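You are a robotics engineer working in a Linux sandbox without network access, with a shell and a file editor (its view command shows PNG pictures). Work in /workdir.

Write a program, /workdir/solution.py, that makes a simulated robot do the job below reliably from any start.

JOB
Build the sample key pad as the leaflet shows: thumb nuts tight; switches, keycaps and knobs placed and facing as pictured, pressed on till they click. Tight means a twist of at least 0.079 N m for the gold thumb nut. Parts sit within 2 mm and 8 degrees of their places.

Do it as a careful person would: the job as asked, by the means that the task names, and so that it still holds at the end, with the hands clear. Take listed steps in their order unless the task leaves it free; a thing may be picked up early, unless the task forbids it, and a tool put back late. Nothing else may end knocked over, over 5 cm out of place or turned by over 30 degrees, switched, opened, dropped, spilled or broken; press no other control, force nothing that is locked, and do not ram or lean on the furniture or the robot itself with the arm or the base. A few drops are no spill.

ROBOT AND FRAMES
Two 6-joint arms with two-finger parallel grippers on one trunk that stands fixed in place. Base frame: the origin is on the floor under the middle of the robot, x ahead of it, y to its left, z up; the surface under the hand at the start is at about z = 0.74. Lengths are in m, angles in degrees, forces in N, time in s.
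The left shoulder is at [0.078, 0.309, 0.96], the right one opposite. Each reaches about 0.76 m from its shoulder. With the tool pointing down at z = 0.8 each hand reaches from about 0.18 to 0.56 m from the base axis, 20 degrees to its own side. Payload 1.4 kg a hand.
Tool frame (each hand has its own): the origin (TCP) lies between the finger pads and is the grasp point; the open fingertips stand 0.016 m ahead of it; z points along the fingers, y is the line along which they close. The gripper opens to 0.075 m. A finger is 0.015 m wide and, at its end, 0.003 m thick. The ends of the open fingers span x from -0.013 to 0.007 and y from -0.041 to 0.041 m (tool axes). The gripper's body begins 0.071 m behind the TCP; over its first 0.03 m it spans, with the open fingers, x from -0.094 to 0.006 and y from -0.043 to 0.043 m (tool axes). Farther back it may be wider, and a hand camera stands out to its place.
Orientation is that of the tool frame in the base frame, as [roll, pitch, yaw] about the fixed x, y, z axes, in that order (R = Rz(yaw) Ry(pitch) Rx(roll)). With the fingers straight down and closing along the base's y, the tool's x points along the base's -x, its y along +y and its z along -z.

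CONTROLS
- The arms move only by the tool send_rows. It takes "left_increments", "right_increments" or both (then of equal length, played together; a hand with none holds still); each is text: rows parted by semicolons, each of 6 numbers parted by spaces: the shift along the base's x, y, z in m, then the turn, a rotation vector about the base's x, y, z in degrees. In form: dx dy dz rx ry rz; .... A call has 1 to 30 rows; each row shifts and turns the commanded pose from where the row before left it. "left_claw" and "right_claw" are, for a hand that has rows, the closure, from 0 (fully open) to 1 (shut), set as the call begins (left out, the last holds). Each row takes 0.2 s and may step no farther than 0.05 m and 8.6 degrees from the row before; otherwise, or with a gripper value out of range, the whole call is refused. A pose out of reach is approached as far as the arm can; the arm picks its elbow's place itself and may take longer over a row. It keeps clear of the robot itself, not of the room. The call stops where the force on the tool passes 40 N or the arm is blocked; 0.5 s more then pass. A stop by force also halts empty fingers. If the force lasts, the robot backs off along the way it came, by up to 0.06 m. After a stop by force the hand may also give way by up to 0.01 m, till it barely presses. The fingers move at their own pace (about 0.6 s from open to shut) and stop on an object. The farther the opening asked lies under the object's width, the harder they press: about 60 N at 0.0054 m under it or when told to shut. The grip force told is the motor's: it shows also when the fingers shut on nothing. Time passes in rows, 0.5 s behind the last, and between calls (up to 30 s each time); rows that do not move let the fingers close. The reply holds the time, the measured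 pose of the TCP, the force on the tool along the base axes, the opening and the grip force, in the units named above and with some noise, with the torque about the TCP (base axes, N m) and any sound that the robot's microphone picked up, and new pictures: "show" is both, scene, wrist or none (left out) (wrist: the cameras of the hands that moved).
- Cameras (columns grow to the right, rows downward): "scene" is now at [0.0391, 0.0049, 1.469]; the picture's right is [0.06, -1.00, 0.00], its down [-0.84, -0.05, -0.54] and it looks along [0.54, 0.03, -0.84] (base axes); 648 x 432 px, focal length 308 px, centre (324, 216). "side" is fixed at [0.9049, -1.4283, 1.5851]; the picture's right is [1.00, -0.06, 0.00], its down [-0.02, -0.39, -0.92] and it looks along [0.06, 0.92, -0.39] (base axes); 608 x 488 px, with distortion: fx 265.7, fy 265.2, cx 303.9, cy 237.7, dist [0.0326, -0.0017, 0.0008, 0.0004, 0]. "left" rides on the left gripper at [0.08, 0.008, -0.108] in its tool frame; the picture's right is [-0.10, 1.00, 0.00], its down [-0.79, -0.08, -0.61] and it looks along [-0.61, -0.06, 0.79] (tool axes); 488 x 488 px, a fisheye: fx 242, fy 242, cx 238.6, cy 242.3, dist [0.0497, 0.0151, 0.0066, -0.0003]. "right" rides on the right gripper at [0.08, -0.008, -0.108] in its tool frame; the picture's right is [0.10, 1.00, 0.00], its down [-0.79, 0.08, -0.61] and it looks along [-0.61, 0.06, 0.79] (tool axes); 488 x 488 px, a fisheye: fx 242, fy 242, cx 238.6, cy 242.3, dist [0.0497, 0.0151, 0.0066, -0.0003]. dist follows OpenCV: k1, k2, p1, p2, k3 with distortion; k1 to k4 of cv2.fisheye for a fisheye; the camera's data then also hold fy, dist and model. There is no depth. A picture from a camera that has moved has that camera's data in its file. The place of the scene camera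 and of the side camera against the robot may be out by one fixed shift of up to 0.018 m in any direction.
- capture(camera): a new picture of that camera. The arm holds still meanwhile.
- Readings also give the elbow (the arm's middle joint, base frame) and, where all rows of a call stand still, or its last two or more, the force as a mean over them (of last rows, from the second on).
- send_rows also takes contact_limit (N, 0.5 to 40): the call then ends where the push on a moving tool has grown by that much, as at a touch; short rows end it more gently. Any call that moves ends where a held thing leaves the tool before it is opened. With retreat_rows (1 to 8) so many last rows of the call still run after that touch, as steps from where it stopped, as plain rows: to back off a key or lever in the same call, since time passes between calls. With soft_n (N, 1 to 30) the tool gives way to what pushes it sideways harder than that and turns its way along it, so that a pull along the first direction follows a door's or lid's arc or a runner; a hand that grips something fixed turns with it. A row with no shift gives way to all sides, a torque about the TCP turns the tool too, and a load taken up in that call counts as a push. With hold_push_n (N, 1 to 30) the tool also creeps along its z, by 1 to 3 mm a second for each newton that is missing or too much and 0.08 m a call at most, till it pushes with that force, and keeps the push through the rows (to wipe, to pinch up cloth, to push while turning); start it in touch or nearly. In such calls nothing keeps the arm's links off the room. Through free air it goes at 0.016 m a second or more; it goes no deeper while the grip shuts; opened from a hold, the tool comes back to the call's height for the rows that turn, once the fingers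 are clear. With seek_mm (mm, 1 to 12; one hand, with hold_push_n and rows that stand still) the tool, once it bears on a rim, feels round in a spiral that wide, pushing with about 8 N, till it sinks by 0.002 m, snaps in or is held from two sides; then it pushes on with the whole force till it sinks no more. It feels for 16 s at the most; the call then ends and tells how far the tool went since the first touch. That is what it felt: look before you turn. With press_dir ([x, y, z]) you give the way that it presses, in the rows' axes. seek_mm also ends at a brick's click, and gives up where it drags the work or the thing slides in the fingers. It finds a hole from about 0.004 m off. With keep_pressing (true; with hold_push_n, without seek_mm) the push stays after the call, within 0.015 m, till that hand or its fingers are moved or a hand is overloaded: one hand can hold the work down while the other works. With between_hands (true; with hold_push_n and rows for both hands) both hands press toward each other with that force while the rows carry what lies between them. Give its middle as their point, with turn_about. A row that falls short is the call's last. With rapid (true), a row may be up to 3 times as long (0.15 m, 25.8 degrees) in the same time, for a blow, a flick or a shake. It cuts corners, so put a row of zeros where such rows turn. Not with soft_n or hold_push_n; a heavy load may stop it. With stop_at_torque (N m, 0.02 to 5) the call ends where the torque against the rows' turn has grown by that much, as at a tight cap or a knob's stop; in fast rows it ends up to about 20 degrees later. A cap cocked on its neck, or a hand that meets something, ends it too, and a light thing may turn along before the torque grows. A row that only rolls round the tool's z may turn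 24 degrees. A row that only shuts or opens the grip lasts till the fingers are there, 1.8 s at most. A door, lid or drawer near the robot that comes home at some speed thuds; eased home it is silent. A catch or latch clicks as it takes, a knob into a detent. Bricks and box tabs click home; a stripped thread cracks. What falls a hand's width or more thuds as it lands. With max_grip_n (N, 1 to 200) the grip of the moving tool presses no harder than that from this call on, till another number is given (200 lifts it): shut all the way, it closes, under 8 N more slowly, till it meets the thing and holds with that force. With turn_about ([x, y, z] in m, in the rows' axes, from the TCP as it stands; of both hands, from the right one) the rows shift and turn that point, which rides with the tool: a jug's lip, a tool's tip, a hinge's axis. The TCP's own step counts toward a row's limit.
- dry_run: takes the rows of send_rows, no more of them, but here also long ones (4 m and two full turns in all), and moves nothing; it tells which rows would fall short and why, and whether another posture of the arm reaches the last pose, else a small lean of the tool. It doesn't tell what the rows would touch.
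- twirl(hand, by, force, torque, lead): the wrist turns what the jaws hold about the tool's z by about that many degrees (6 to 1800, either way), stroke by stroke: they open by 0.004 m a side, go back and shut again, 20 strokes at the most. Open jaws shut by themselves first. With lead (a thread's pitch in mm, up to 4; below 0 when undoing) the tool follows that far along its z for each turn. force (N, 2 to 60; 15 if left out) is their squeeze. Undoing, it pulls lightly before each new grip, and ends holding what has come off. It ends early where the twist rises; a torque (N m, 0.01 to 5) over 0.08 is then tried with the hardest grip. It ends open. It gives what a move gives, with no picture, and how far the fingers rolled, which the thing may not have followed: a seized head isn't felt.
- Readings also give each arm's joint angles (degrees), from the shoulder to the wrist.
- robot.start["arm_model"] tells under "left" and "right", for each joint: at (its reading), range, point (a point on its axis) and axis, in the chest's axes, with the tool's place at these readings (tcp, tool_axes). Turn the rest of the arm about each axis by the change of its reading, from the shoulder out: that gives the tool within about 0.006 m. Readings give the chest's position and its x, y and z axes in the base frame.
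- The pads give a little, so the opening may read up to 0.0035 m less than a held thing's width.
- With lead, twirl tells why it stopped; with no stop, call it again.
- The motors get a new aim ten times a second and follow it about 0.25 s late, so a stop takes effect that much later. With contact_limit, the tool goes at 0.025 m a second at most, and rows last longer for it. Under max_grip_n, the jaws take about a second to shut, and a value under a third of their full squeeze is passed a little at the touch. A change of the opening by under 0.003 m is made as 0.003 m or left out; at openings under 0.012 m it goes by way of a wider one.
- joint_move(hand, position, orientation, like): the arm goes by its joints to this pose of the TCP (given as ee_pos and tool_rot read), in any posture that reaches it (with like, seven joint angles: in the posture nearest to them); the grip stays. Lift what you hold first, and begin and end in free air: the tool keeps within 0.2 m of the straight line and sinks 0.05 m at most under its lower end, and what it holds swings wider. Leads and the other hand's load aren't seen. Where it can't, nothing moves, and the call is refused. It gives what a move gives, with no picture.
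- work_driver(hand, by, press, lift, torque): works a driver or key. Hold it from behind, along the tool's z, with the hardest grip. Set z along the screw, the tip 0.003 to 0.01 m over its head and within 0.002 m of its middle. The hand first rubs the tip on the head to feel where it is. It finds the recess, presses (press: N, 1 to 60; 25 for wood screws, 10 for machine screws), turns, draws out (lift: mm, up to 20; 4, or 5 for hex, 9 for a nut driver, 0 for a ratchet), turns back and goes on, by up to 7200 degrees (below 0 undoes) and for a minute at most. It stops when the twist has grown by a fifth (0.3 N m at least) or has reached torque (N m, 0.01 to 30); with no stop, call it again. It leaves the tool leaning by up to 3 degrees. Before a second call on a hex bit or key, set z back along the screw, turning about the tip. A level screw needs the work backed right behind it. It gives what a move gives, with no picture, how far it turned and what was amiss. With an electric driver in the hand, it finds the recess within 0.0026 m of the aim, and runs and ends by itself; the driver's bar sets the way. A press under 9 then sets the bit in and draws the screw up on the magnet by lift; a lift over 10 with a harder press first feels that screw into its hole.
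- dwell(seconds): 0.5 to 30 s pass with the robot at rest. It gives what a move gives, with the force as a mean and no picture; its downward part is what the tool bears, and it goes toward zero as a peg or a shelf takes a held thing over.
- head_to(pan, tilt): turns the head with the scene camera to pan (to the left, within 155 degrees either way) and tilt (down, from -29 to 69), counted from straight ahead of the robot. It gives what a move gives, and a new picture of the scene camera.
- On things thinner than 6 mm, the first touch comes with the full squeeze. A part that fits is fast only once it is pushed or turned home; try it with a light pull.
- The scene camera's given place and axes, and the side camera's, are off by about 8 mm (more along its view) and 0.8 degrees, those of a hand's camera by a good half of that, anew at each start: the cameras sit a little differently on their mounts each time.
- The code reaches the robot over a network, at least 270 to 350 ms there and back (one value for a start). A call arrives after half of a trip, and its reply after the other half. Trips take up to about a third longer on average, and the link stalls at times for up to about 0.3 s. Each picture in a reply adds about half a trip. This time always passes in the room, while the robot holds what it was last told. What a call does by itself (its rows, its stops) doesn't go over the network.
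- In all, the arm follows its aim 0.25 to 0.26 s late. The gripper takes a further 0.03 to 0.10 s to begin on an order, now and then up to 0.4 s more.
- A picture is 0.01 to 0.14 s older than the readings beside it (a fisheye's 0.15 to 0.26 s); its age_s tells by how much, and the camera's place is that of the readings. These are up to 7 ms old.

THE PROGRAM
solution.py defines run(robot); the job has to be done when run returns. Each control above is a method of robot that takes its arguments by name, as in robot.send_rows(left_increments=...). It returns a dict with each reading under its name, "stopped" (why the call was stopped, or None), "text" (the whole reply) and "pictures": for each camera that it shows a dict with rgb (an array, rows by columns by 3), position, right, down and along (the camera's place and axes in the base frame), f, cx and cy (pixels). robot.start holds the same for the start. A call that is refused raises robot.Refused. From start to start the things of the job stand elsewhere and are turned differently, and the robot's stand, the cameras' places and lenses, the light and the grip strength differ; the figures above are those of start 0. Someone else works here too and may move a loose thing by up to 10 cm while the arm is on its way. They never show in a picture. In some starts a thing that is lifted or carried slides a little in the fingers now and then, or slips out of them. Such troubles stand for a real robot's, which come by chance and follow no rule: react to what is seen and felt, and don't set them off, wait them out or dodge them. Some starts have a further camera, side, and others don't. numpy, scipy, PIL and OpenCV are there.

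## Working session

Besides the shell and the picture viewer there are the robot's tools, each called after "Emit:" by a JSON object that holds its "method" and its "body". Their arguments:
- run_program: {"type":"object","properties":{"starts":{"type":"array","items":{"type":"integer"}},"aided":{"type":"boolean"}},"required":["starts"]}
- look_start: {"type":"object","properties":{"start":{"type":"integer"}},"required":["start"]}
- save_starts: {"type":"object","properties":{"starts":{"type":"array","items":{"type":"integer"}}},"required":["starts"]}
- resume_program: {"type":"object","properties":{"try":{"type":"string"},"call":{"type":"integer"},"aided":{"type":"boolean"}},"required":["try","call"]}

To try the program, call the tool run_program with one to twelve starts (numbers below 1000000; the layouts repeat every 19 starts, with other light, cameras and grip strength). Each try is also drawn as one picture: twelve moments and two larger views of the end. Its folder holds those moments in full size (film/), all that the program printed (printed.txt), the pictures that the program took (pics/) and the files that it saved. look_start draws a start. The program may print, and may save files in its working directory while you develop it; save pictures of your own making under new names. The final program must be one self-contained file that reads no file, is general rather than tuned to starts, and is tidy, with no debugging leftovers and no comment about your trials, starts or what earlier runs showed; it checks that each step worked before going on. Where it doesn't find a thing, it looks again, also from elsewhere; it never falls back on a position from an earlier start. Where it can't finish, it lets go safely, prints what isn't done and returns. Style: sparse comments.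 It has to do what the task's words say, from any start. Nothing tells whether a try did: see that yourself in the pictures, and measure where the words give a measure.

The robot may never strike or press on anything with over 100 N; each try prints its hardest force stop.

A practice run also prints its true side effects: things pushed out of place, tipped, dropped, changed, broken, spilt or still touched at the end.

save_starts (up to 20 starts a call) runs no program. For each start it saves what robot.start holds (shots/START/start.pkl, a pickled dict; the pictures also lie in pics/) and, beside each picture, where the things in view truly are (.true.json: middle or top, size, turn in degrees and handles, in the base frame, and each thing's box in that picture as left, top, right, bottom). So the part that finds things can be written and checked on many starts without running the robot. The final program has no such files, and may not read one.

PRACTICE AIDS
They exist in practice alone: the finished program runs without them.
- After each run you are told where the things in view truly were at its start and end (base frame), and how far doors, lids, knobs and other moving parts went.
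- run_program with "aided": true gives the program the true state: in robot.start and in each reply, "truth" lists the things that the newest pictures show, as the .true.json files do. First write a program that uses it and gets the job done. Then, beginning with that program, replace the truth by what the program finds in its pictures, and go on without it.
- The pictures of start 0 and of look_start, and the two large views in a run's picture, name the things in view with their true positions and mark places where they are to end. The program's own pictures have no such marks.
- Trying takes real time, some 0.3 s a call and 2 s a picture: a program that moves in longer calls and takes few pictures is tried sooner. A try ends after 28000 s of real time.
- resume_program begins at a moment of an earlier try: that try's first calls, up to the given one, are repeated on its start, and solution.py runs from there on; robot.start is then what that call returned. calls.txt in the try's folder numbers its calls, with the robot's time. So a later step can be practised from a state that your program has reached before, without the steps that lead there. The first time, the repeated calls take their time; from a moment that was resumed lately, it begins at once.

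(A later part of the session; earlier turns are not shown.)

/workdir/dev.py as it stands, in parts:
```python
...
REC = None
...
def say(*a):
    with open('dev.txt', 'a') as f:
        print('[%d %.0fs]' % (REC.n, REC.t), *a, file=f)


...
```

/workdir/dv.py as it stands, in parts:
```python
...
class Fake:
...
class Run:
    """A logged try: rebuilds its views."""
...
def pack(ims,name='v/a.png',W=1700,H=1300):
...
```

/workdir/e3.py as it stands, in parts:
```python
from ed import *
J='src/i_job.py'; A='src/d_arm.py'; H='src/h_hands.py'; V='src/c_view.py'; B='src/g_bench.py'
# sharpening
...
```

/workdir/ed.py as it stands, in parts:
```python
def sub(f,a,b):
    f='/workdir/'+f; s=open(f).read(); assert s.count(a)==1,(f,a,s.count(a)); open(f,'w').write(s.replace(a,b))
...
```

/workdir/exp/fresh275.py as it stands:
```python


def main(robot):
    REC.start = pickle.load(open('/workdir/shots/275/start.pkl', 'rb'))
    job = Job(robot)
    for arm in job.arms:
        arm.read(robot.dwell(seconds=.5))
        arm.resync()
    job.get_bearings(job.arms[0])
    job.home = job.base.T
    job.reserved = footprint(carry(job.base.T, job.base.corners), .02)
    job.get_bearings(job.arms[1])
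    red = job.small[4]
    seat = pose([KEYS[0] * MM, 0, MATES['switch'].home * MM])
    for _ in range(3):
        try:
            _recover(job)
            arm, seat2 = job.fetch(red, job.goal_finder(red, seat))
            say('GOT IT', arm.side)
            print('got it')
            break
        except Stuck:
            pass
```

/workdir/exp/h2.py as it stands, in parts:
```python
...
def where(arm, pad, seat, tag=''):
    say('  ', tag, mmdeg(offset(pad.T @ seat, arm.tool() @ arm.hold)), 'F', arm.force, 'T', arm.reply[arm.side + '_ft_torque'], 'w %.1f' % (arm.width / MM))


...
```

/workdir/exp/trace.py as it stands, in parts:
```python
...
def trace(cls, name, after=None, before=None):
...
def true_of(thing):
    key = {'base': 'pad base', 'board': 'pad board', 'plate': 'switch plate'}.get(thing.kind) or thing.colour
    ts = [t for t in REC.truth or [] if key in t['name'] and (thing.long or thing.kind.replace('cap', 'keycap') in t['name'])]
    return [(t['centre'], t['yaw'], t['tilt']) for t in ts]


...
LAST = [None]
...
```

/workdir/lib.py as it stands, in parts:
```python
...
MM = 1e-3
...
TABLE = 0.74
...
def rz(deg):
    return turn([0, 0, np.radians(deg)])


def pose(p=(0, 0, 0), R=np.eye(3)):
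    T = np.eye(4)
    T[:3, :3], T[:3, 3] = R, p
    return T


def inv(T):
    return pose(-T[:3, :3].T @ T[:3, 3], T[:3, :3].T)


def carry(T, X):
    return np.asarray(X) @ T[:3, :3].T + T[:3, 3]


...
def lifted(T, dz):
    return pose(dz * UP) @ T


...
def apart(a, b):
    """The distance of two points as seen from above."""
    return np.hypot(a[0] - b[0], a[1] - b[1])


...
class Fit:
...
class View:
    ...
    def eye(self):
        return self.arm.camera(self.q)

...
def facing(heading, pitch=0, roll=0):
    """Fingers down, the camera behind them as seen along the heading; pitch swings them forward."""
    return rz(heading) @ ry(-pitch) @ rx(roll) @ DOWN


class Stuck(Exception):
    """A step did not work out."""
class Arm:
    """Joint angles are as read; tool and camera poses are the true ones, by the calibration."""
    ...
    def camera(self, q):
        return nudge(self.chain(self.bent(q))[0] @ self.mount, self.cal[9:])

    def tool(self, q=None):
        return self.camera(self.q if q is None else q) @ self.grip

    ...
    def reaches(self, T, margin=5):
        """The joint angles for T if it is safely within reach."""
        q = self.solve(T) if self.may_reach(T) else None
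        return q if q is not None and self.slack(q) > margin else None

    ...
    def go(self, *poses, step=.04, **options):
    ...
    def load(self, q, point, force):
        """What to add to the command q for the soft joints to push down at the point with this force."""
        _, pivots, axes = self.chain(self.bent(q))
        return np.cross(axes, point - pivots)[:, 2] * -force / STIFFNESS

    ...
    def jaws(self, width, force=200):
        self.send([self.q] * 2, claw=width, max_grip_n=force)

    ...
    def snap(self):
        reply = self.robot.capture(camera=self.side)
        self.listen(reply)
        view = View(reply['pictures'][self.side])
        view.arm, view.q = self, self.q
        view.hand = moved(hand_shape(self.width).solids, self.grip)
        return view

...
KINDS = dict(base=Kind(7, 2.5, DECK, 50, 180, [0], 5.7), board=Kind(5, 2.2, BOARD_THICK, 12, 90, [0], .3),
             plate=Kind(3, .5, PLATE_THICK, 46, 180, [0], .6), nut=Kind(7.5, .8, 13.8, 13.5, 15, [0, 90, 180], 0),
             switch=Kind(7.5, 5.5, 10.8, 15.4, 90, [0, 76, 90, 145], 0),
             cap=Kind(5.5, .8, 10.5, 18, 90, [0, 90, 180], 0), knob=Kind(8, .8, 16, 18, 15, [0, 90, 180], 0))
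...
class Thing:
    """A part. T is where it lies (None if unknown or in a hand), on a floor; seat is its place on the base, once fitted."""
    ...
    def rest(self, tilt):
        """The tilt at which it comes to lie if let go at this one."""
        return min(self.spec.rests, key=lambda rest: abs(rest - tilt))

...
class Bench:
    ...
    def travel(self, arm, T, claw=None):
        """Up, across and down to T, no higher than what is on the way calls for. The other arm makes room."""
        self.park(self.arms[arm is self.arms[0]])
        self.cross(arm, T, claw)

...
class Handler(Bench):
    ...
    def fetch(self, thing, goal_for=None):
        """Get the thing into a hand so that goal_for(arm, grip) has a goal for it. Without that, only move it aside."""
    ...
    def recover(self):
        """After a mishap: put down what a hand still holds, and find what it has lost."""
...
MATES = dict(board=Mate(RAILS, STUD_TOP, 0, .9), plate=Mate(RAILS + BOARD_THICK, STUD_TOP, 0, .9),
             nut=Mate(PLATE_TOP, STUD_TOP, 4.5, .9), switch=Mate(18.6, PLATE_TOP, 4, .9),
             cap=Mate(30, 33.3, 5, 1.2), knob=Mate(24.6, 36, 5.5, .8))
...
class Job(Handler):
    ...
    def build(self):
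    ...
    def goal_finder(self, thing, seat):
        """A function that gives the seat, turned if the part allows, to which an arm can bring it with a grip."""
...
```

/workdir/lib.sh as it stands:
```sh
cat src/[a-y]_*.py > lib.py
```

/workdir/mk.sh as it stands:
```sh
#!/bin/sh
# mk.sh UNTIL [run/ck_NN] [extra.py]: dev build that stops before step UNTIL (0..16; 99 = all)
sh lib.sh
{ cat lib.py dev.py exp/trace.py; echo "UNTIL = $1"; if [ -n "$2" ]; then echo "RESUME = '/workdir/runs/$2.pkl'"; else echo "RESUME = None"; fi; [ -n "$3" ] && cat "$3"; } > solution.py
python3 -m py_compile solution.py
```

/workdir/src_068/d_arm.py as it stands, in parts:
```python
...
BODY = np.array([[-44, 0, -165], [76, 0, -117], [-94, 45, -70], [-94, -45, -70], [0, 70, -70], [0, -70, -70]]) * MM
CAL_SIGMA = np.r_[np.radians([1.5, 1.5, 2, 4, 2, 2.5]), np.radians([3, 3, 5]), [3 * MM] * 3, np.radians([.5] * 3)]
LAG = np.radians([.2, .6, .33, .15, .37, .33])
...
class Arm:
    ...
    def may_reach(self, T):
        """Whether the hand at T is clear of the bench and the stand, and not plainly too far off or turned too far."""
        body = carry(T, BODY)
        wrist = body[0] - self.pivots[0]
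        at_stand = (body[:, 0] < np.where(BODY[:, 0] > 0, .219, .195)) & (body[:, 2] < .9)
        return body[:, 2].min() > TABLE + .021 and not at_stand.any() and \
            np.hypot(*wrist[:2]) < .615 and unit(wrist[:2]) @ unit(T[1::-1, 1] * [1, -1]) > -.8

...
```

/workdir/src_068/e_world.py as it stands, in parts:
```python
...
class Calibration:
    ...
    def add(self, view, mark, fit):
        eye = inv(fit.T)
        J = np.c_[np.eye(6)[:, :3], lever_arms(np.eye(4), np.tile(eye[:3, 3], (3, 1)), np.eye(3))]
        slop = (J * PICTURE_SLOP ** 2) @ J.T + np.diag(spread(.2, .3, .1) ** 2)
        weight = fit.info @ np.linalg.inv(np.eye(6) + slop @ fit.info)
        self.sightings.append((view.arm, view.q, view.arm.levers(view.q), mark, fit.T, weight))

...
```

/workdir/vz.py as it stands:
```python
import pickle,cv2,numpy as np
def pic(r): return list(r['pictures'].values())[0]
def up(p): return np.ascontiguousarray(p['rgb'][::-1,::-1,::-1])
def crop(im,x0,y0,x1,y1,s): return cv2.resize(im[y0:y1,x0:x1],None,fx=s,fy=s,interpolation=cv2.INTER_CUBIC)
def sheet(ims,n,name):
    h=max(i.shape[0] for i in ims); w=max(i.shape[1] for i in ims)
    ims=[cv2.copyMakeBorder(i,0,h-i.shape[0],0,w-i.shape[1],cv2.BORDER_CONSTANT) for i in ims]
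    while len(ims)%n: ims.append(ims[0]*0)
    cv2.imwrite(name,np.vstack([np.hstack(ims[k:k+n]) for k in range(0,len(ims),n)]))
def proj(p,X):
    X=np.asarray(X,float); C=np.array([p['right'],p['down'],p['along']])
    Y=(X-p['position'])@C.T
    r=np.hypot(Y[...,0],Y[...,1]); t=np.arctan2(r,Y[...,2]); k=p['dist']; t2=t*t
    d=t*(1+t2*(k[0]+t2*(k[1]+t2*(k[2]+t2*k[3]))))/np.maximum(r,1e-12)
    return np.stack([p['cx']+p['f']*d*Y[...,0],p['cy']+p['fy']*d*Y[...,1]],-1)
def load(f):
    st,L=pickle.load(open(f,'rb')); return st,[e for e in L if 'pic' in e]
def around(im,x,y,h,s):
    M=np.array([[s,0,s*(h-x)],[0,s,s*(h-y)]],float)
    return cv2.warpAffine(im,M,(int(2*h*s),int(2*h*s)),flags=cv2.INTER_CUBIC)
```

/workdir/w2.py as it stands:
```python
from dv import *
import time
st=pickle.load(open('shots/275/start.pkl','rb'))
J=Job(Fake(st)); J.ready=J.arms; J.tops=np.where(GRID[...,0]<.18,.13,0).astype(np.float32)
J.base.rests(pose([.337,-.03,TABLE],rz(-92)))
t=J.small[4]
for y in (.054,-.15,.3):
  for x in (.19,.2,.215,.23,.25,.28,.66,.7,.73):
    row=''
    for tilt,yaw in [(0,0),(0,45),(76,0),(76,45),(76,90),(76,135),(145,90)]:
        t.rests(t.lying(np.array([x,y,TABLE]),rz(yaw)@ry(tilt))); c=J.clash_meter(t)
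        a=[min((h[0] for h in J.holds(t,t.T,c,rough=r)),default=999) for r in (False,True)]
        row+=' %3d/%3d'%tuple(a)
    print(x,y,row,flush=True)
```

```bash
cd /workdir; export OMP_NUM_THREADS=1 OPENBLAS_NUM_THREADS=1; cat > w3.py <<'E'
from dv import *
R=Run.__new__(Run); R.run='070_start275'; _,R.log,R.views=pickle.load(open('runs/070_start275/log.pkl','rb')); R.start=pickle.load(open('shots/275/start.pkl','rb'))
R.arms={k:Arm(Fake(R.start),k) for k in ('left','right')}; R.by={e['n']:e for e in R.views}
truth={}
for n,name,kw,r in R.log:
    for t in r.get('truth') or []: truth.setdefault(t['name'],set()).add(tuple(t['centre']))
P=[(k,np.array(p)) for k,v in truth.items() for p in v]
last={s:[e for e in R.views if e['side']==s][-1] for s in ('left','right')}
np.set_printoptions(precision=3)
for e in R.views:
    if e['n']<86 and e['n']%3: continue
    A=R.arms[e['side']]; A.cal=last[e['side']]['cal']; eye=A.camera(e['q'])
    out=[]
    seen=set()
    for name,T0,T,q,c in sorted(e['fits'],key=lambda f:-f[3]):
        if q>.6 and name in KINDS:
            t=Thing(name,None); f=Fit(T)
            class V: pass
            v=V(); v.eye=eye; p=carry(t.seen(v,f),t.middle)
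            k,tp=min(P,key=lambda x:apart(x[1],p))
            if k not in seen and apart(tp,p)<.04: seen.add(k); out.append('%s%s'%(k[:6],((p-tp)[:2]/MM).round().astype(int)))
    if out: print(e['n'],e['side'],eye[:3,3],' '.join(out)[:170])
print(np.degrees(last['left']['cal'][:9]),last['left']['cal'][9:]); print(np.degrees(last['right']['cal'][:9]),last['right']['cal'][9:])
E
python3 w3.py; cat src/e_world.py
```

```text
86 right [ 0.25  -0.132  0.938] gold t[-12  11] yellow[-11  11] brown [-12  12] key pa[-12   9] switch[-19  15] key pa[-17   8]
102 left [0.354 0.055 0.993] red ke[-22   3]
108 left [0.163 0.066 0.945] red ke[-19   4]
123 left [0.353 0.055 0.992] red ke[-22   3]
129 left [0.163 0.066 0.946] red ke[-19   3]
144 left [0.353 0.055 0.992] red ke[-22   3]
150 left [0.162 0.067 0.946] red ke[-19   4]
[-1.588  0.64   0.268  5.766 -0.56  -2.832 -3.402  0.838 -7.74 ] [ 0.001  0.002  0.007  0.003 -0.004 -0.001]
[ 0.552 -0.271  0.76   1.253 -1.547  1.669 -2.859  0.43  -0.524] [ 0.001 -0.002 -0.003 -0.004 -0.     0.001]


# ---------------------------------------------------------------- calibration

FLAT = spread(1000, .1, 1000, height=.1)
STANDING = spread(1000, .2, 1000, height=.7)
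LOOSE = spread(1000, 1000)
PICTURE_SLOP = spread(.5, .1)


class Landmark:
    """A thing at rest: its pose, and what is known of that without looking."""

    def __init__(self, T, sigma):
        self.T, self.prior, self.sigma = T, T.copy(), sigma


def lever_arms(T, pivots, axes):
    """How a thing at T seems to move, in its own axes, when the camera turns about each axis."""
    return -np.vstack([(np.cross(axes, T[:3, 3] - pivots) @ T[:3, :3]).T, (axes @ T[:3, :3]).T])


class Calibration:
    """Fits both arms' joint errors and camera mounts, and the landmarks, to all sightings."""

    def __init__(self, arms):
        self.arms, self.sightings = arms, []

    def add(self, view, mark, fit):
        eye = inv(fit.T)
        J = np.c_[np.eye(6)[:, :3], lever_arms(np.eye(4), np.tile(eye[:3, 3], (3, 1)), np.eye(3))]
        slop = (J * PICTURE_SLOP ** 2) @ J.T + np.diag(spread(.2, .3, .1) ** 2)
        weight = fit.info @ np.linalg.inv(np.eye(6) + slop @ fit.info)
        self.sightings.append((view.arm, view.q, view.arm.levers(view.q), mark, fit.T, weight))

    def solve(self, rounds=2, scale=12):
        marks = list({id(s[3]): s[3] for s in self.sightings}.values())
        slot = {id(m): 30 + 6 * k + np.arange(6) for k, m in enumerate(marks)}
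        slot.update({id(a): 15 * k + np.arange(15) for k, a in enumerate(self.arms)})
        for _ in range(rounds):
            sigma = np.concatenate([CAL_SIGMA] * 2 + [m.sigma for m in marks])
            H = np.diag(1 / sigma ** 2)
            g = -np.concatenate([a.cal for a in self.arms] + [offset(m.prior, m.T) for m in marks]) / sigma ** 2
            for arm, q, levers, mark, seen, weight in self.sightings:
                flange, pivots, axes = arm.chain(arm.bent(q, levers))
                eye = nudge(flange @ arm.mount, arm.cal[9:])
                by_joint = lever_arms(mark.T, pivots, axes)
                J = np.c_[by_joint, by_joint[:, 1:4] * levers,
                          np.vstack([-mark.T[:3, :3].T @ eye[:3, :3], np.zeros((3, 3))]),
                          lever_arms(mark.T, np.tile(eye[:3, 3], (3, 1)), eye[:3, :3].T), np.eye(6)]
                error = offset(mark.T, eye @ seen)
                W = weight / (1 + error @ weight @ error / scale)
                i = np.r_[slot[id(arm)], slot[id(mark)]]
                H[np.ix_(i, i)] += J.T @ W @ J
                g[i] += J.T @ W @ error
            step = np.linalg.solve(H, g)
            for arm in self.arms:
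                arm.cal += step[slot[id(arm)]]
            for mark in marks:
                mark.T = nudge(mark.T, step[slot[id(mark)]])
```

```bash
cd /workdir; export OMP_NUM_THREADS=1; cat > w4.py <<'E'
from dv import *
a=cv2.imread('shots/271/pics/000_side.png')[170:400,0:230]; a=cv2.resize(a,None,fx=3,fy=3,interpolation=cv2.INTER_CUBIC)
fs=sorted([f for f in os.listdir('runs/070_start275/pics') if f.endswith('.png')],key=lambda f:int(f.split('_')[0]))
ims=[(255*(a/255)**.6).astype(np.uint8)]
for f in (fs[-1],fs[-5]):
    b=cv2.imread('runs/070_start275/pics/'+f)[::-1,::-1]; ims.append((255*(b/255)**.6).astype(np.uint8))
pack(ims)
E
python3 w4.py; grep -h "out of reach" -r runs/*/dev.txt | sed 's/.*>> //' | cut -c1-250 | sed 's/[0-9.-]\+/N/g' | sort | uniq -c | sort -rn | head -8
```

```text
      1 send_rows right hand out of reach, approached as far as the arm can: row N (row N: joint N at its end (N is at the shoulder); short by N m and N degrees)
```

View /workdir/v/a.png

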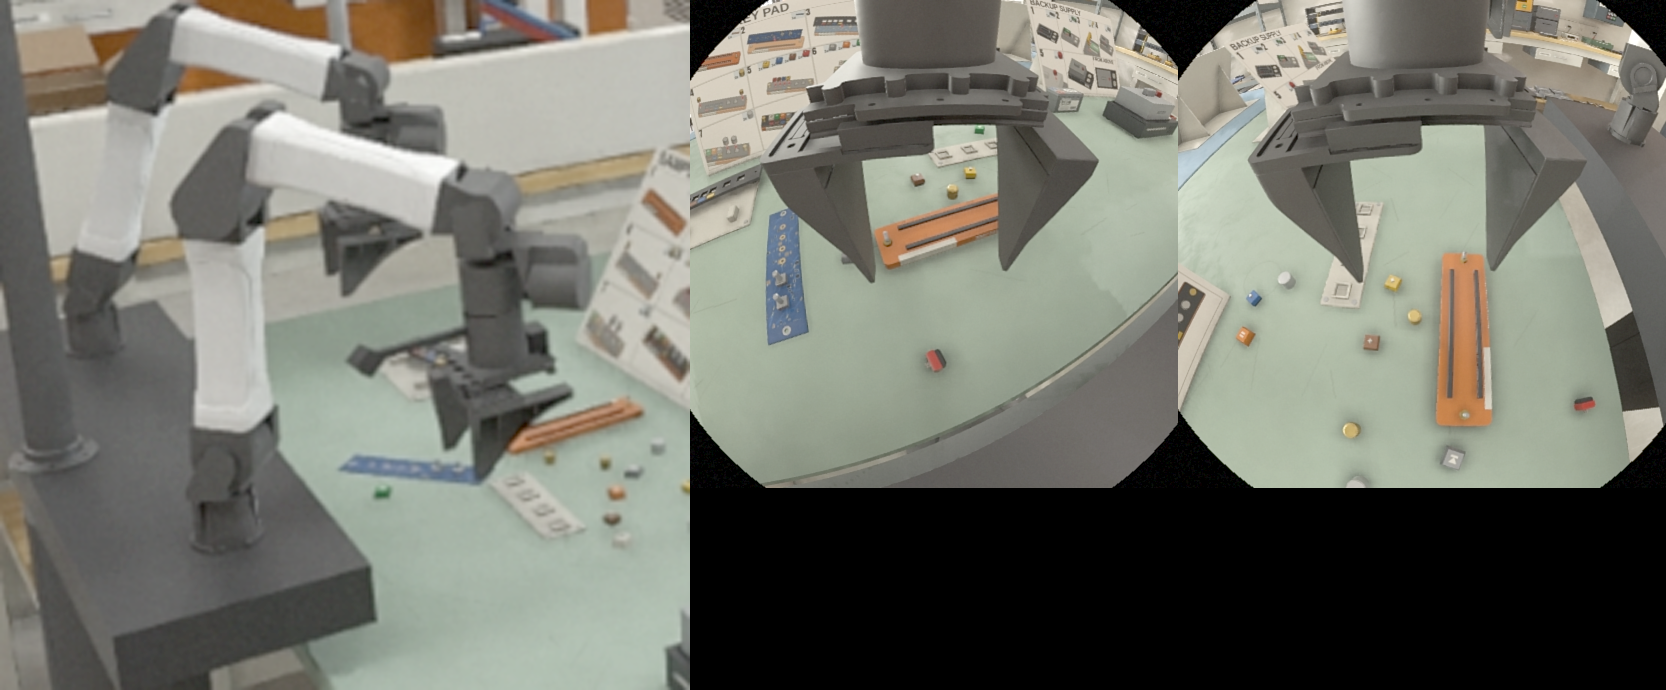

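```bash
cd /workdir; export OMP_NUM_THREADS=1 OPENBLAS_NUM_THREADS=1
python3 - <<'E'
from ed import *
sub('src/d_arm.py','''        at_stand = (body[:, 0] < np.where(BODY[:, 0] > 0, .219, .195)) & (body[:, 2] < .9)
''','''        ahead, _, over = np.maximum(body - STAND_EDGE, 0).T
        at_stand = np.hypot(ahead / np.where(BODY[:, 0] > 0, .054, .03), over / .037) < 1
''')
sub('src/d_arm.py','''CAL_SIGMA =''','''STAND_EDGE = np.array([.165, 0, .86])
CAL_SIGMA =''')
E
sh lib.sh; sed -i 's/for x in (.19,.2,.215,.23,.25,.28,.66,.7,.73)/for x in (.17,.18,.19,.2,.215)/' w2.py; python3 w2.py;  sh mk.sh 99 "" exp/fresh275.py
```

```text
0.17 0.054  999/999 999/999 999/999 999/999 999/999 999/999 999/999
0.18 0.054  135/135 999/125 125/125 999/125 999/125 999/125 999/125
0.19 0.054    9/  9 999/  9   9/  9 999/  9 999/  9 999/  9 999/  9
0.2 0.054    9/  9 999/  9   9/  9 999/  9 999/  9 999/  9 999/  9
0.215 0.054    9/  9   9/  9   9/  9   9/  9 999/  9   9/  9 999/  9
0.17 -0.15  999/999 999/999 999/999 999/999 999/999 999/999 999/999
0.18 -0.15  135/135 999/125 125/125 999/125 999/125 999/125 999/125
0.19 -0.15    9/  9 999/  9   9/  9 999/  9 999/  9 999/  9 999/  9
0.2 -0.15    9/  9 999/  9   9/  9 999/  9 999/  9 999/  9 999/  9
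0.215 -0.15    9/  9   9/  9   9/  9   9/  9 999/  9   9/  9 999/  9
0.17 0.3  999/999 999/999 999/999 999/999 999/999 999/999 999/999
0.18 0.3  135/135 999/125 125/125 999/125 999/125 999/125 999/125
0.19 0.3    9/  9 999/  9   9/  9 999/  9 999/  9 999/  9 999/  9
0.2 0.3    9/  9 999/  9   9/  9 999/  9 999/  9 999/  9 999/  9
0.215 0.3    9/  9   9/  9   9/  9   9/  9 999/  9   9/  9 999/  9
```

Emit:
{"method": "resume_program", "body": {"try": "068_start275", "call": 108, "aided": true}}

```text
start 275: the program ran to its end; ended at 557 s after 168 calls; force stops 0; side effects: wkey red is still touched; picture: runs/071_start275/film.png
truly, at the start (base frame, m): key pad base middle [0.53, 0.085, 0.755], turned -90.0 degrees; key pad board middle [0.372, 0.176, 0.75], turned -179.0 degrees; switch plate middle [0.568, 0.312, 0.758], turned -89.0 degrees; gold thumb nut middle [0.447, 0.075, 0.747], turned 5.0 degrees; plain silver knob middle [0.428, 0.129, 0.748], turned 152.0 degrees; gold thumb nut middle [0.391, -0.043, 0.747], turned 144.0 degrees; plain silver knob middle [0.559, -0.075, 0.748], turned 78.0 degrees; red key switch middle [0.453, 0.034, 0.748], turned 174.0 degrees; brown key switch middle [0.386, 0.019, 0.748], turned -71.0 degrees; yellow key switch middle [0.42, -0.083, 0.748], turned -109.0 degrees; white back keycap middle [0.603, -0.266, 0.745], turned -99.0 degrees; green play keycap middle [0.54, -0.169, 0.745], turned 146.0 degrees; orange pause keycap middle [0.593, 0.005, 0.745], turned -105.0 degrees; grey skip keycap middle [0.347, 0.094, 0.745], turned -108.0 degrees; leaflet middle [0.759, 0.158, 0.873], turned -94.0 degrees; corroded grey battery middle [0.61, -0.46, 0.766], turned -90.0 degrees
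truly, at the end (base frame, m): key pad base middle [0.338, -0.031, 0.755], turned -90.0 degrees; key pad board middle [0.372, 0.176, 0.75], turned -179.0 degrees; switch plate middle [0.568, 0.312, 0.758], turned -89.0 degrees; gold thumb nut middle [0.44, 0.077, 0.747], turned 6.0 degrees; plain silver knob middle [0.428, 0.129, 0.748], turned 152.0 degrees; gold thumb nut middle [0.391, -0.043, 0.747], turned 144.0 degrees; plain silver knob middle [0.559, -0.075, 0.748], turned 78.0 degrees; red key switch middle [0.458, 0.032, 0.765], turned -1.0 degrees; brown key switch middle [0.433, -0.012, 0.748], turned -89.0 degrees; blue key switch middle [0.6, -0.045, 0.748], turned -117.0 degrees; yellow key switch middle [0.42, -0.083, 0.748], turned -109.0 degrees; white back keycap middle [0.603, -0.266, 0.745], turned -99.0 degrees; green play keycap middle [0.54, -0.169, 0.745], turned 146.0 degrees; orange pause keycap middle [0.593, 0.005, 0.745], turned -105.0 degrees; grey skip keycap middle [0.347, 0.094, 0.745], turned -108.0 degrees; leaflet middle [0.759, 0.158, 0.873], turned -94.0 degrees
got it
calls 168 pictures 93 sim 556.7 MB 176 cpu 64 real 337
```

```bash
cd /workdir; cut -c1-200 runs/$(ls -t runs | grep start275 | head -1)/dev.txt
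```

```text
[49 306s] bearings left [ 0.11  0.8  -0.1   5.91 -0.6  -2.71] missing ['white cap', 'red switch'] sightings 65
[87 392s] bearings right [ 0.45 -0.11  1.3   1.49 -1.92  1.98] missing ['red switch'] sightings 129
[87 392s]   SEARCH red switch
[109 439s]   found red switch [0.19 0.06 0.75] tilt 91 [([0.215, 0.054, 0.748], 94.0, 90)]
[109 439s] plan NONE red switch [0.19 0.06 0.75] tilt 91
[109 439s]   PINCH left at [200.  54. 757.] swing 37 tilt 29 clash 0
[111 446s]   confirm red switch True pics 1 q 0.75 moved [-0.5 -1.3  0.1  0.9  2.2  2. ]
[113 450s]     try q 0.67 arm [ 1.7 -1.9  0.2] fit [-0.2  0.2 -0.8]
[114 452s]   pinched True w 21.6
[119 465s]   SEARCH red switch
[126 480s]   found red switch [0.45 0.03 0.75] tilt 92 [([0.461, 0.029, 0.748], -23.0, 90)]
[126 480s] plan red switch tilt 92 left at [451.  32. 758.] swing 12 tilt 14 clash 0 via left at [440.  39. 758.] swing 94 tilt 18
[131 488s]   confirm red switch True pics 4 q 0.66 moved [  1.2   0.3 -10.1  -1.2  -3.2   2. ]
[131 488s] plan red switch tilt 89 left at [444.  35. 757.] swing 13 tilt 0 clash 0 via left at [441.  42. 757.] swing 94 tilt 0
[133 494s]   confirm red switch True pics 1 q 0.69 moved [-0.   1.9 -1.6 -0.6  1.2 -0.5]
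[135 498s]     try q 0.61 arm [ 0.9 -0.8  0.4] fit [ 2.3 -1.6 -0.4]
[135 498s]   grip miss [ 2.5 -1.5  0.7] q 0.61 floor -4.7 tip -4.6
[138 501s]     held q ['0.57', '0.66'] [ 1.1  0.4  0.4  0.2 -0.4  0.9]
[138 501s]   grip True w 14.6 off [-3.7  0.2  0.3 -0.9  1.7  0.3]
[140 507s]     held q ['0.70', '0.76'] [-0.2 -0.4  0.1  0.   0.8 -0.2]
[145 514s]   confirm red switch True pics 1 q 0.73 moved [ 0.  -1.2 -0.7  1.   0.4  0.3]
[145 514s]   put red switch [ 0.  -0.1 -0.5  0.9  0.4  0.3]
[145 514s] plan red switch tilt 90 left at [444.  46. 757.] swing 92 tilt 29 clash 0 via left at [432.  40. 758.] swing 34 tilt 48
[147 518s]   confirm red switch True pics 1 q 0.74 moved [-0.1 -0.8  0.4 -0.2  1.4 -0.4]
[149 522s]     try q 0.80 arm [-0.1 -0.3  0.4] fit [ 0.6  0.  -1.7]
[149 522s]   grip miss [ 0.3 -0.3  0.6] q 0.80 floor -4.1 tip -4.0
[152 526s]     held q ['0.70', '0.71'] [ 0.5 -0.1  0.  -0.3 -0.1  0.1]
[152 526s]   grip True w 14.5 off [-0.3  0.  -0.   0.   1.3 -0.3]
[154 532s]     held q ['0.70', '0.71'] [-0.  -0.  -0.  -0.1  0.  -0. ]
[159 540s]   confirm red switch True pics 1 q 0.82 moved [-2.   0.1 -0.3 -0.   0.3  0.3]
[159 540s]   put red switch [ -0.7   1.7  -1.9  -0.1 -11.7   0.3]
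[159 540s] plan red switch tilt 0 left at [440.  42. 761.] swing 34 tilt 0 clash 0 direct
[161 546s]   confirm red switch True pics 1 q 0.58 moved [ 0.7 -1.5  0.3 -0.1 -0.1  1.7]
[163 550s]     try q 0.68 arm [0.8 0.5 5.5] fit [ 2.  -1.6 -0.2]
[165 553s]     try q 0.66 arm [-0.  -0.1 -1.3] fit [ 0.1 -0.6 -0.4]
[165 553s]   grip miss [-0.1 -0.7 -1.3] q 0.66 floor -4.1 tip 2.7
[168 557s]     held q ['0.69', '0.71'] [ 0.2 -0.2 -0.2  0.1  0.2  0.2]
[168 557s]   grip True w 14.5 off [-0.2 -0.2  1.5 -0.1  0.2 -0.2]
[168 557s] GOT IT left
```

```bash
cd /workdir; cat > exp/fumble.py <<'E'


DROPS = {}
T0 = time.time()
_say = say
_read = Arm.read


def capped(self, reply):
    if time.time() - T0 > 1750 or REC.t > 1300:
        say('TIME CAP')
        raise KeyboardInterrupt
    _read(self, reply)


Arm.read = capped


def rng_of(job):
    if not DROPS:
        rng = DROPS['rng'] = np.random.default_rng(int(abs(job.base.T).sum() * 1e7) % 99991)
        DROPS.update(board=int(rng.random() < .5), plate=2)
    return DROPS['rng']


def let_fall(job, arm, P):
    thing = arm.held
    job.travel(arm, P)
    arm.jaws(thing.opening + .01)
    arm.go(lifted(arm.tool(), .02), step=.008)
    arm.jaws(0)
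    arm.snap()
    say('DROPPED', thing.name, true_of(thing), true_of(job.base))
    raise Stuck('fumbled')


def fumble(job, arm, seat):
    rng, thing = rng_of(job), arm.held
    if not DROPS[thing.kind]:
        return
    DROPS[thing.kind] -= 1
    for _ in range(200):
        d = [rng.uniform(-.12, .12), rng.choice([-1, 1]) * rng.uniform(.02, .05), .05]
        P = job.base.T @ pose(d, rz(rng.uniform(-45, 45))) @ inv(arm.hold)
        if arm.reaches(P, 8) is not None and arm.reaches(lifted(P, .025)) is not None:
            let_fall(job, arm, P)


trace(Job, 'thread', before=fumble)


def main(robot):
    job = Job(robot)
    job.steps, rest = job.steps[:3], job.steps[3:]
    LAST[0] = None
    Job.recover = _recover
    try:
        job.build()
        say('CASE long', 'FAILED' if job.steps else 'OK', true_of(job.base), true_of(job.board), true_of(job.plate))
        print('long', 'FAILED' if job.steps else 'OK')
        rng = rng_of(job)
        for near in (True, False):
            kind, colour, x = rest[rng.integers(len(rest))]
            thing = next(t for t in job.small if (t.kind, t.colour) == (kind, colour))
            goal = job.goal_finder(thing, pose([x * MM, 0, MATES[kind].home * MM]))
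            done = 0
            for attempt in range(5):
                try:
                    job.recover()
                    arm, _ = job.fetch(thing, goal)
                    if done:
                        done = 2
                        job.recover()
                        break
                    for _ in range(400):
                        p = np.array([rng.uniform(.2, .24) if near else rng.uniform(.6, .67), rng.uniform(-.25, .25), TABLE + .04])
                        P = pose(p, facing(rng.uniform(-90, 90), -30 if near else 50))
                        if arm.reaches(P, 8) is not None and arm.reaches(lifted(P, .025)) is not None:
                            done = 1
                            let_fall(job, arm, P)
                except Stuck:
                    if job.vain_searches > 1:
                        break
            say('CASE small', thing.name, 'OK' if done == 2 else 'FAILED')
            print('small', 'OK' if done == 2 else 'FAILED')
    except KeyboardInterrupt:
        pass
E
sh mk.sh 99 "" exp/fumble.py; rm -rf src_072; cp -r src src_072
```

```text
(no output)
```

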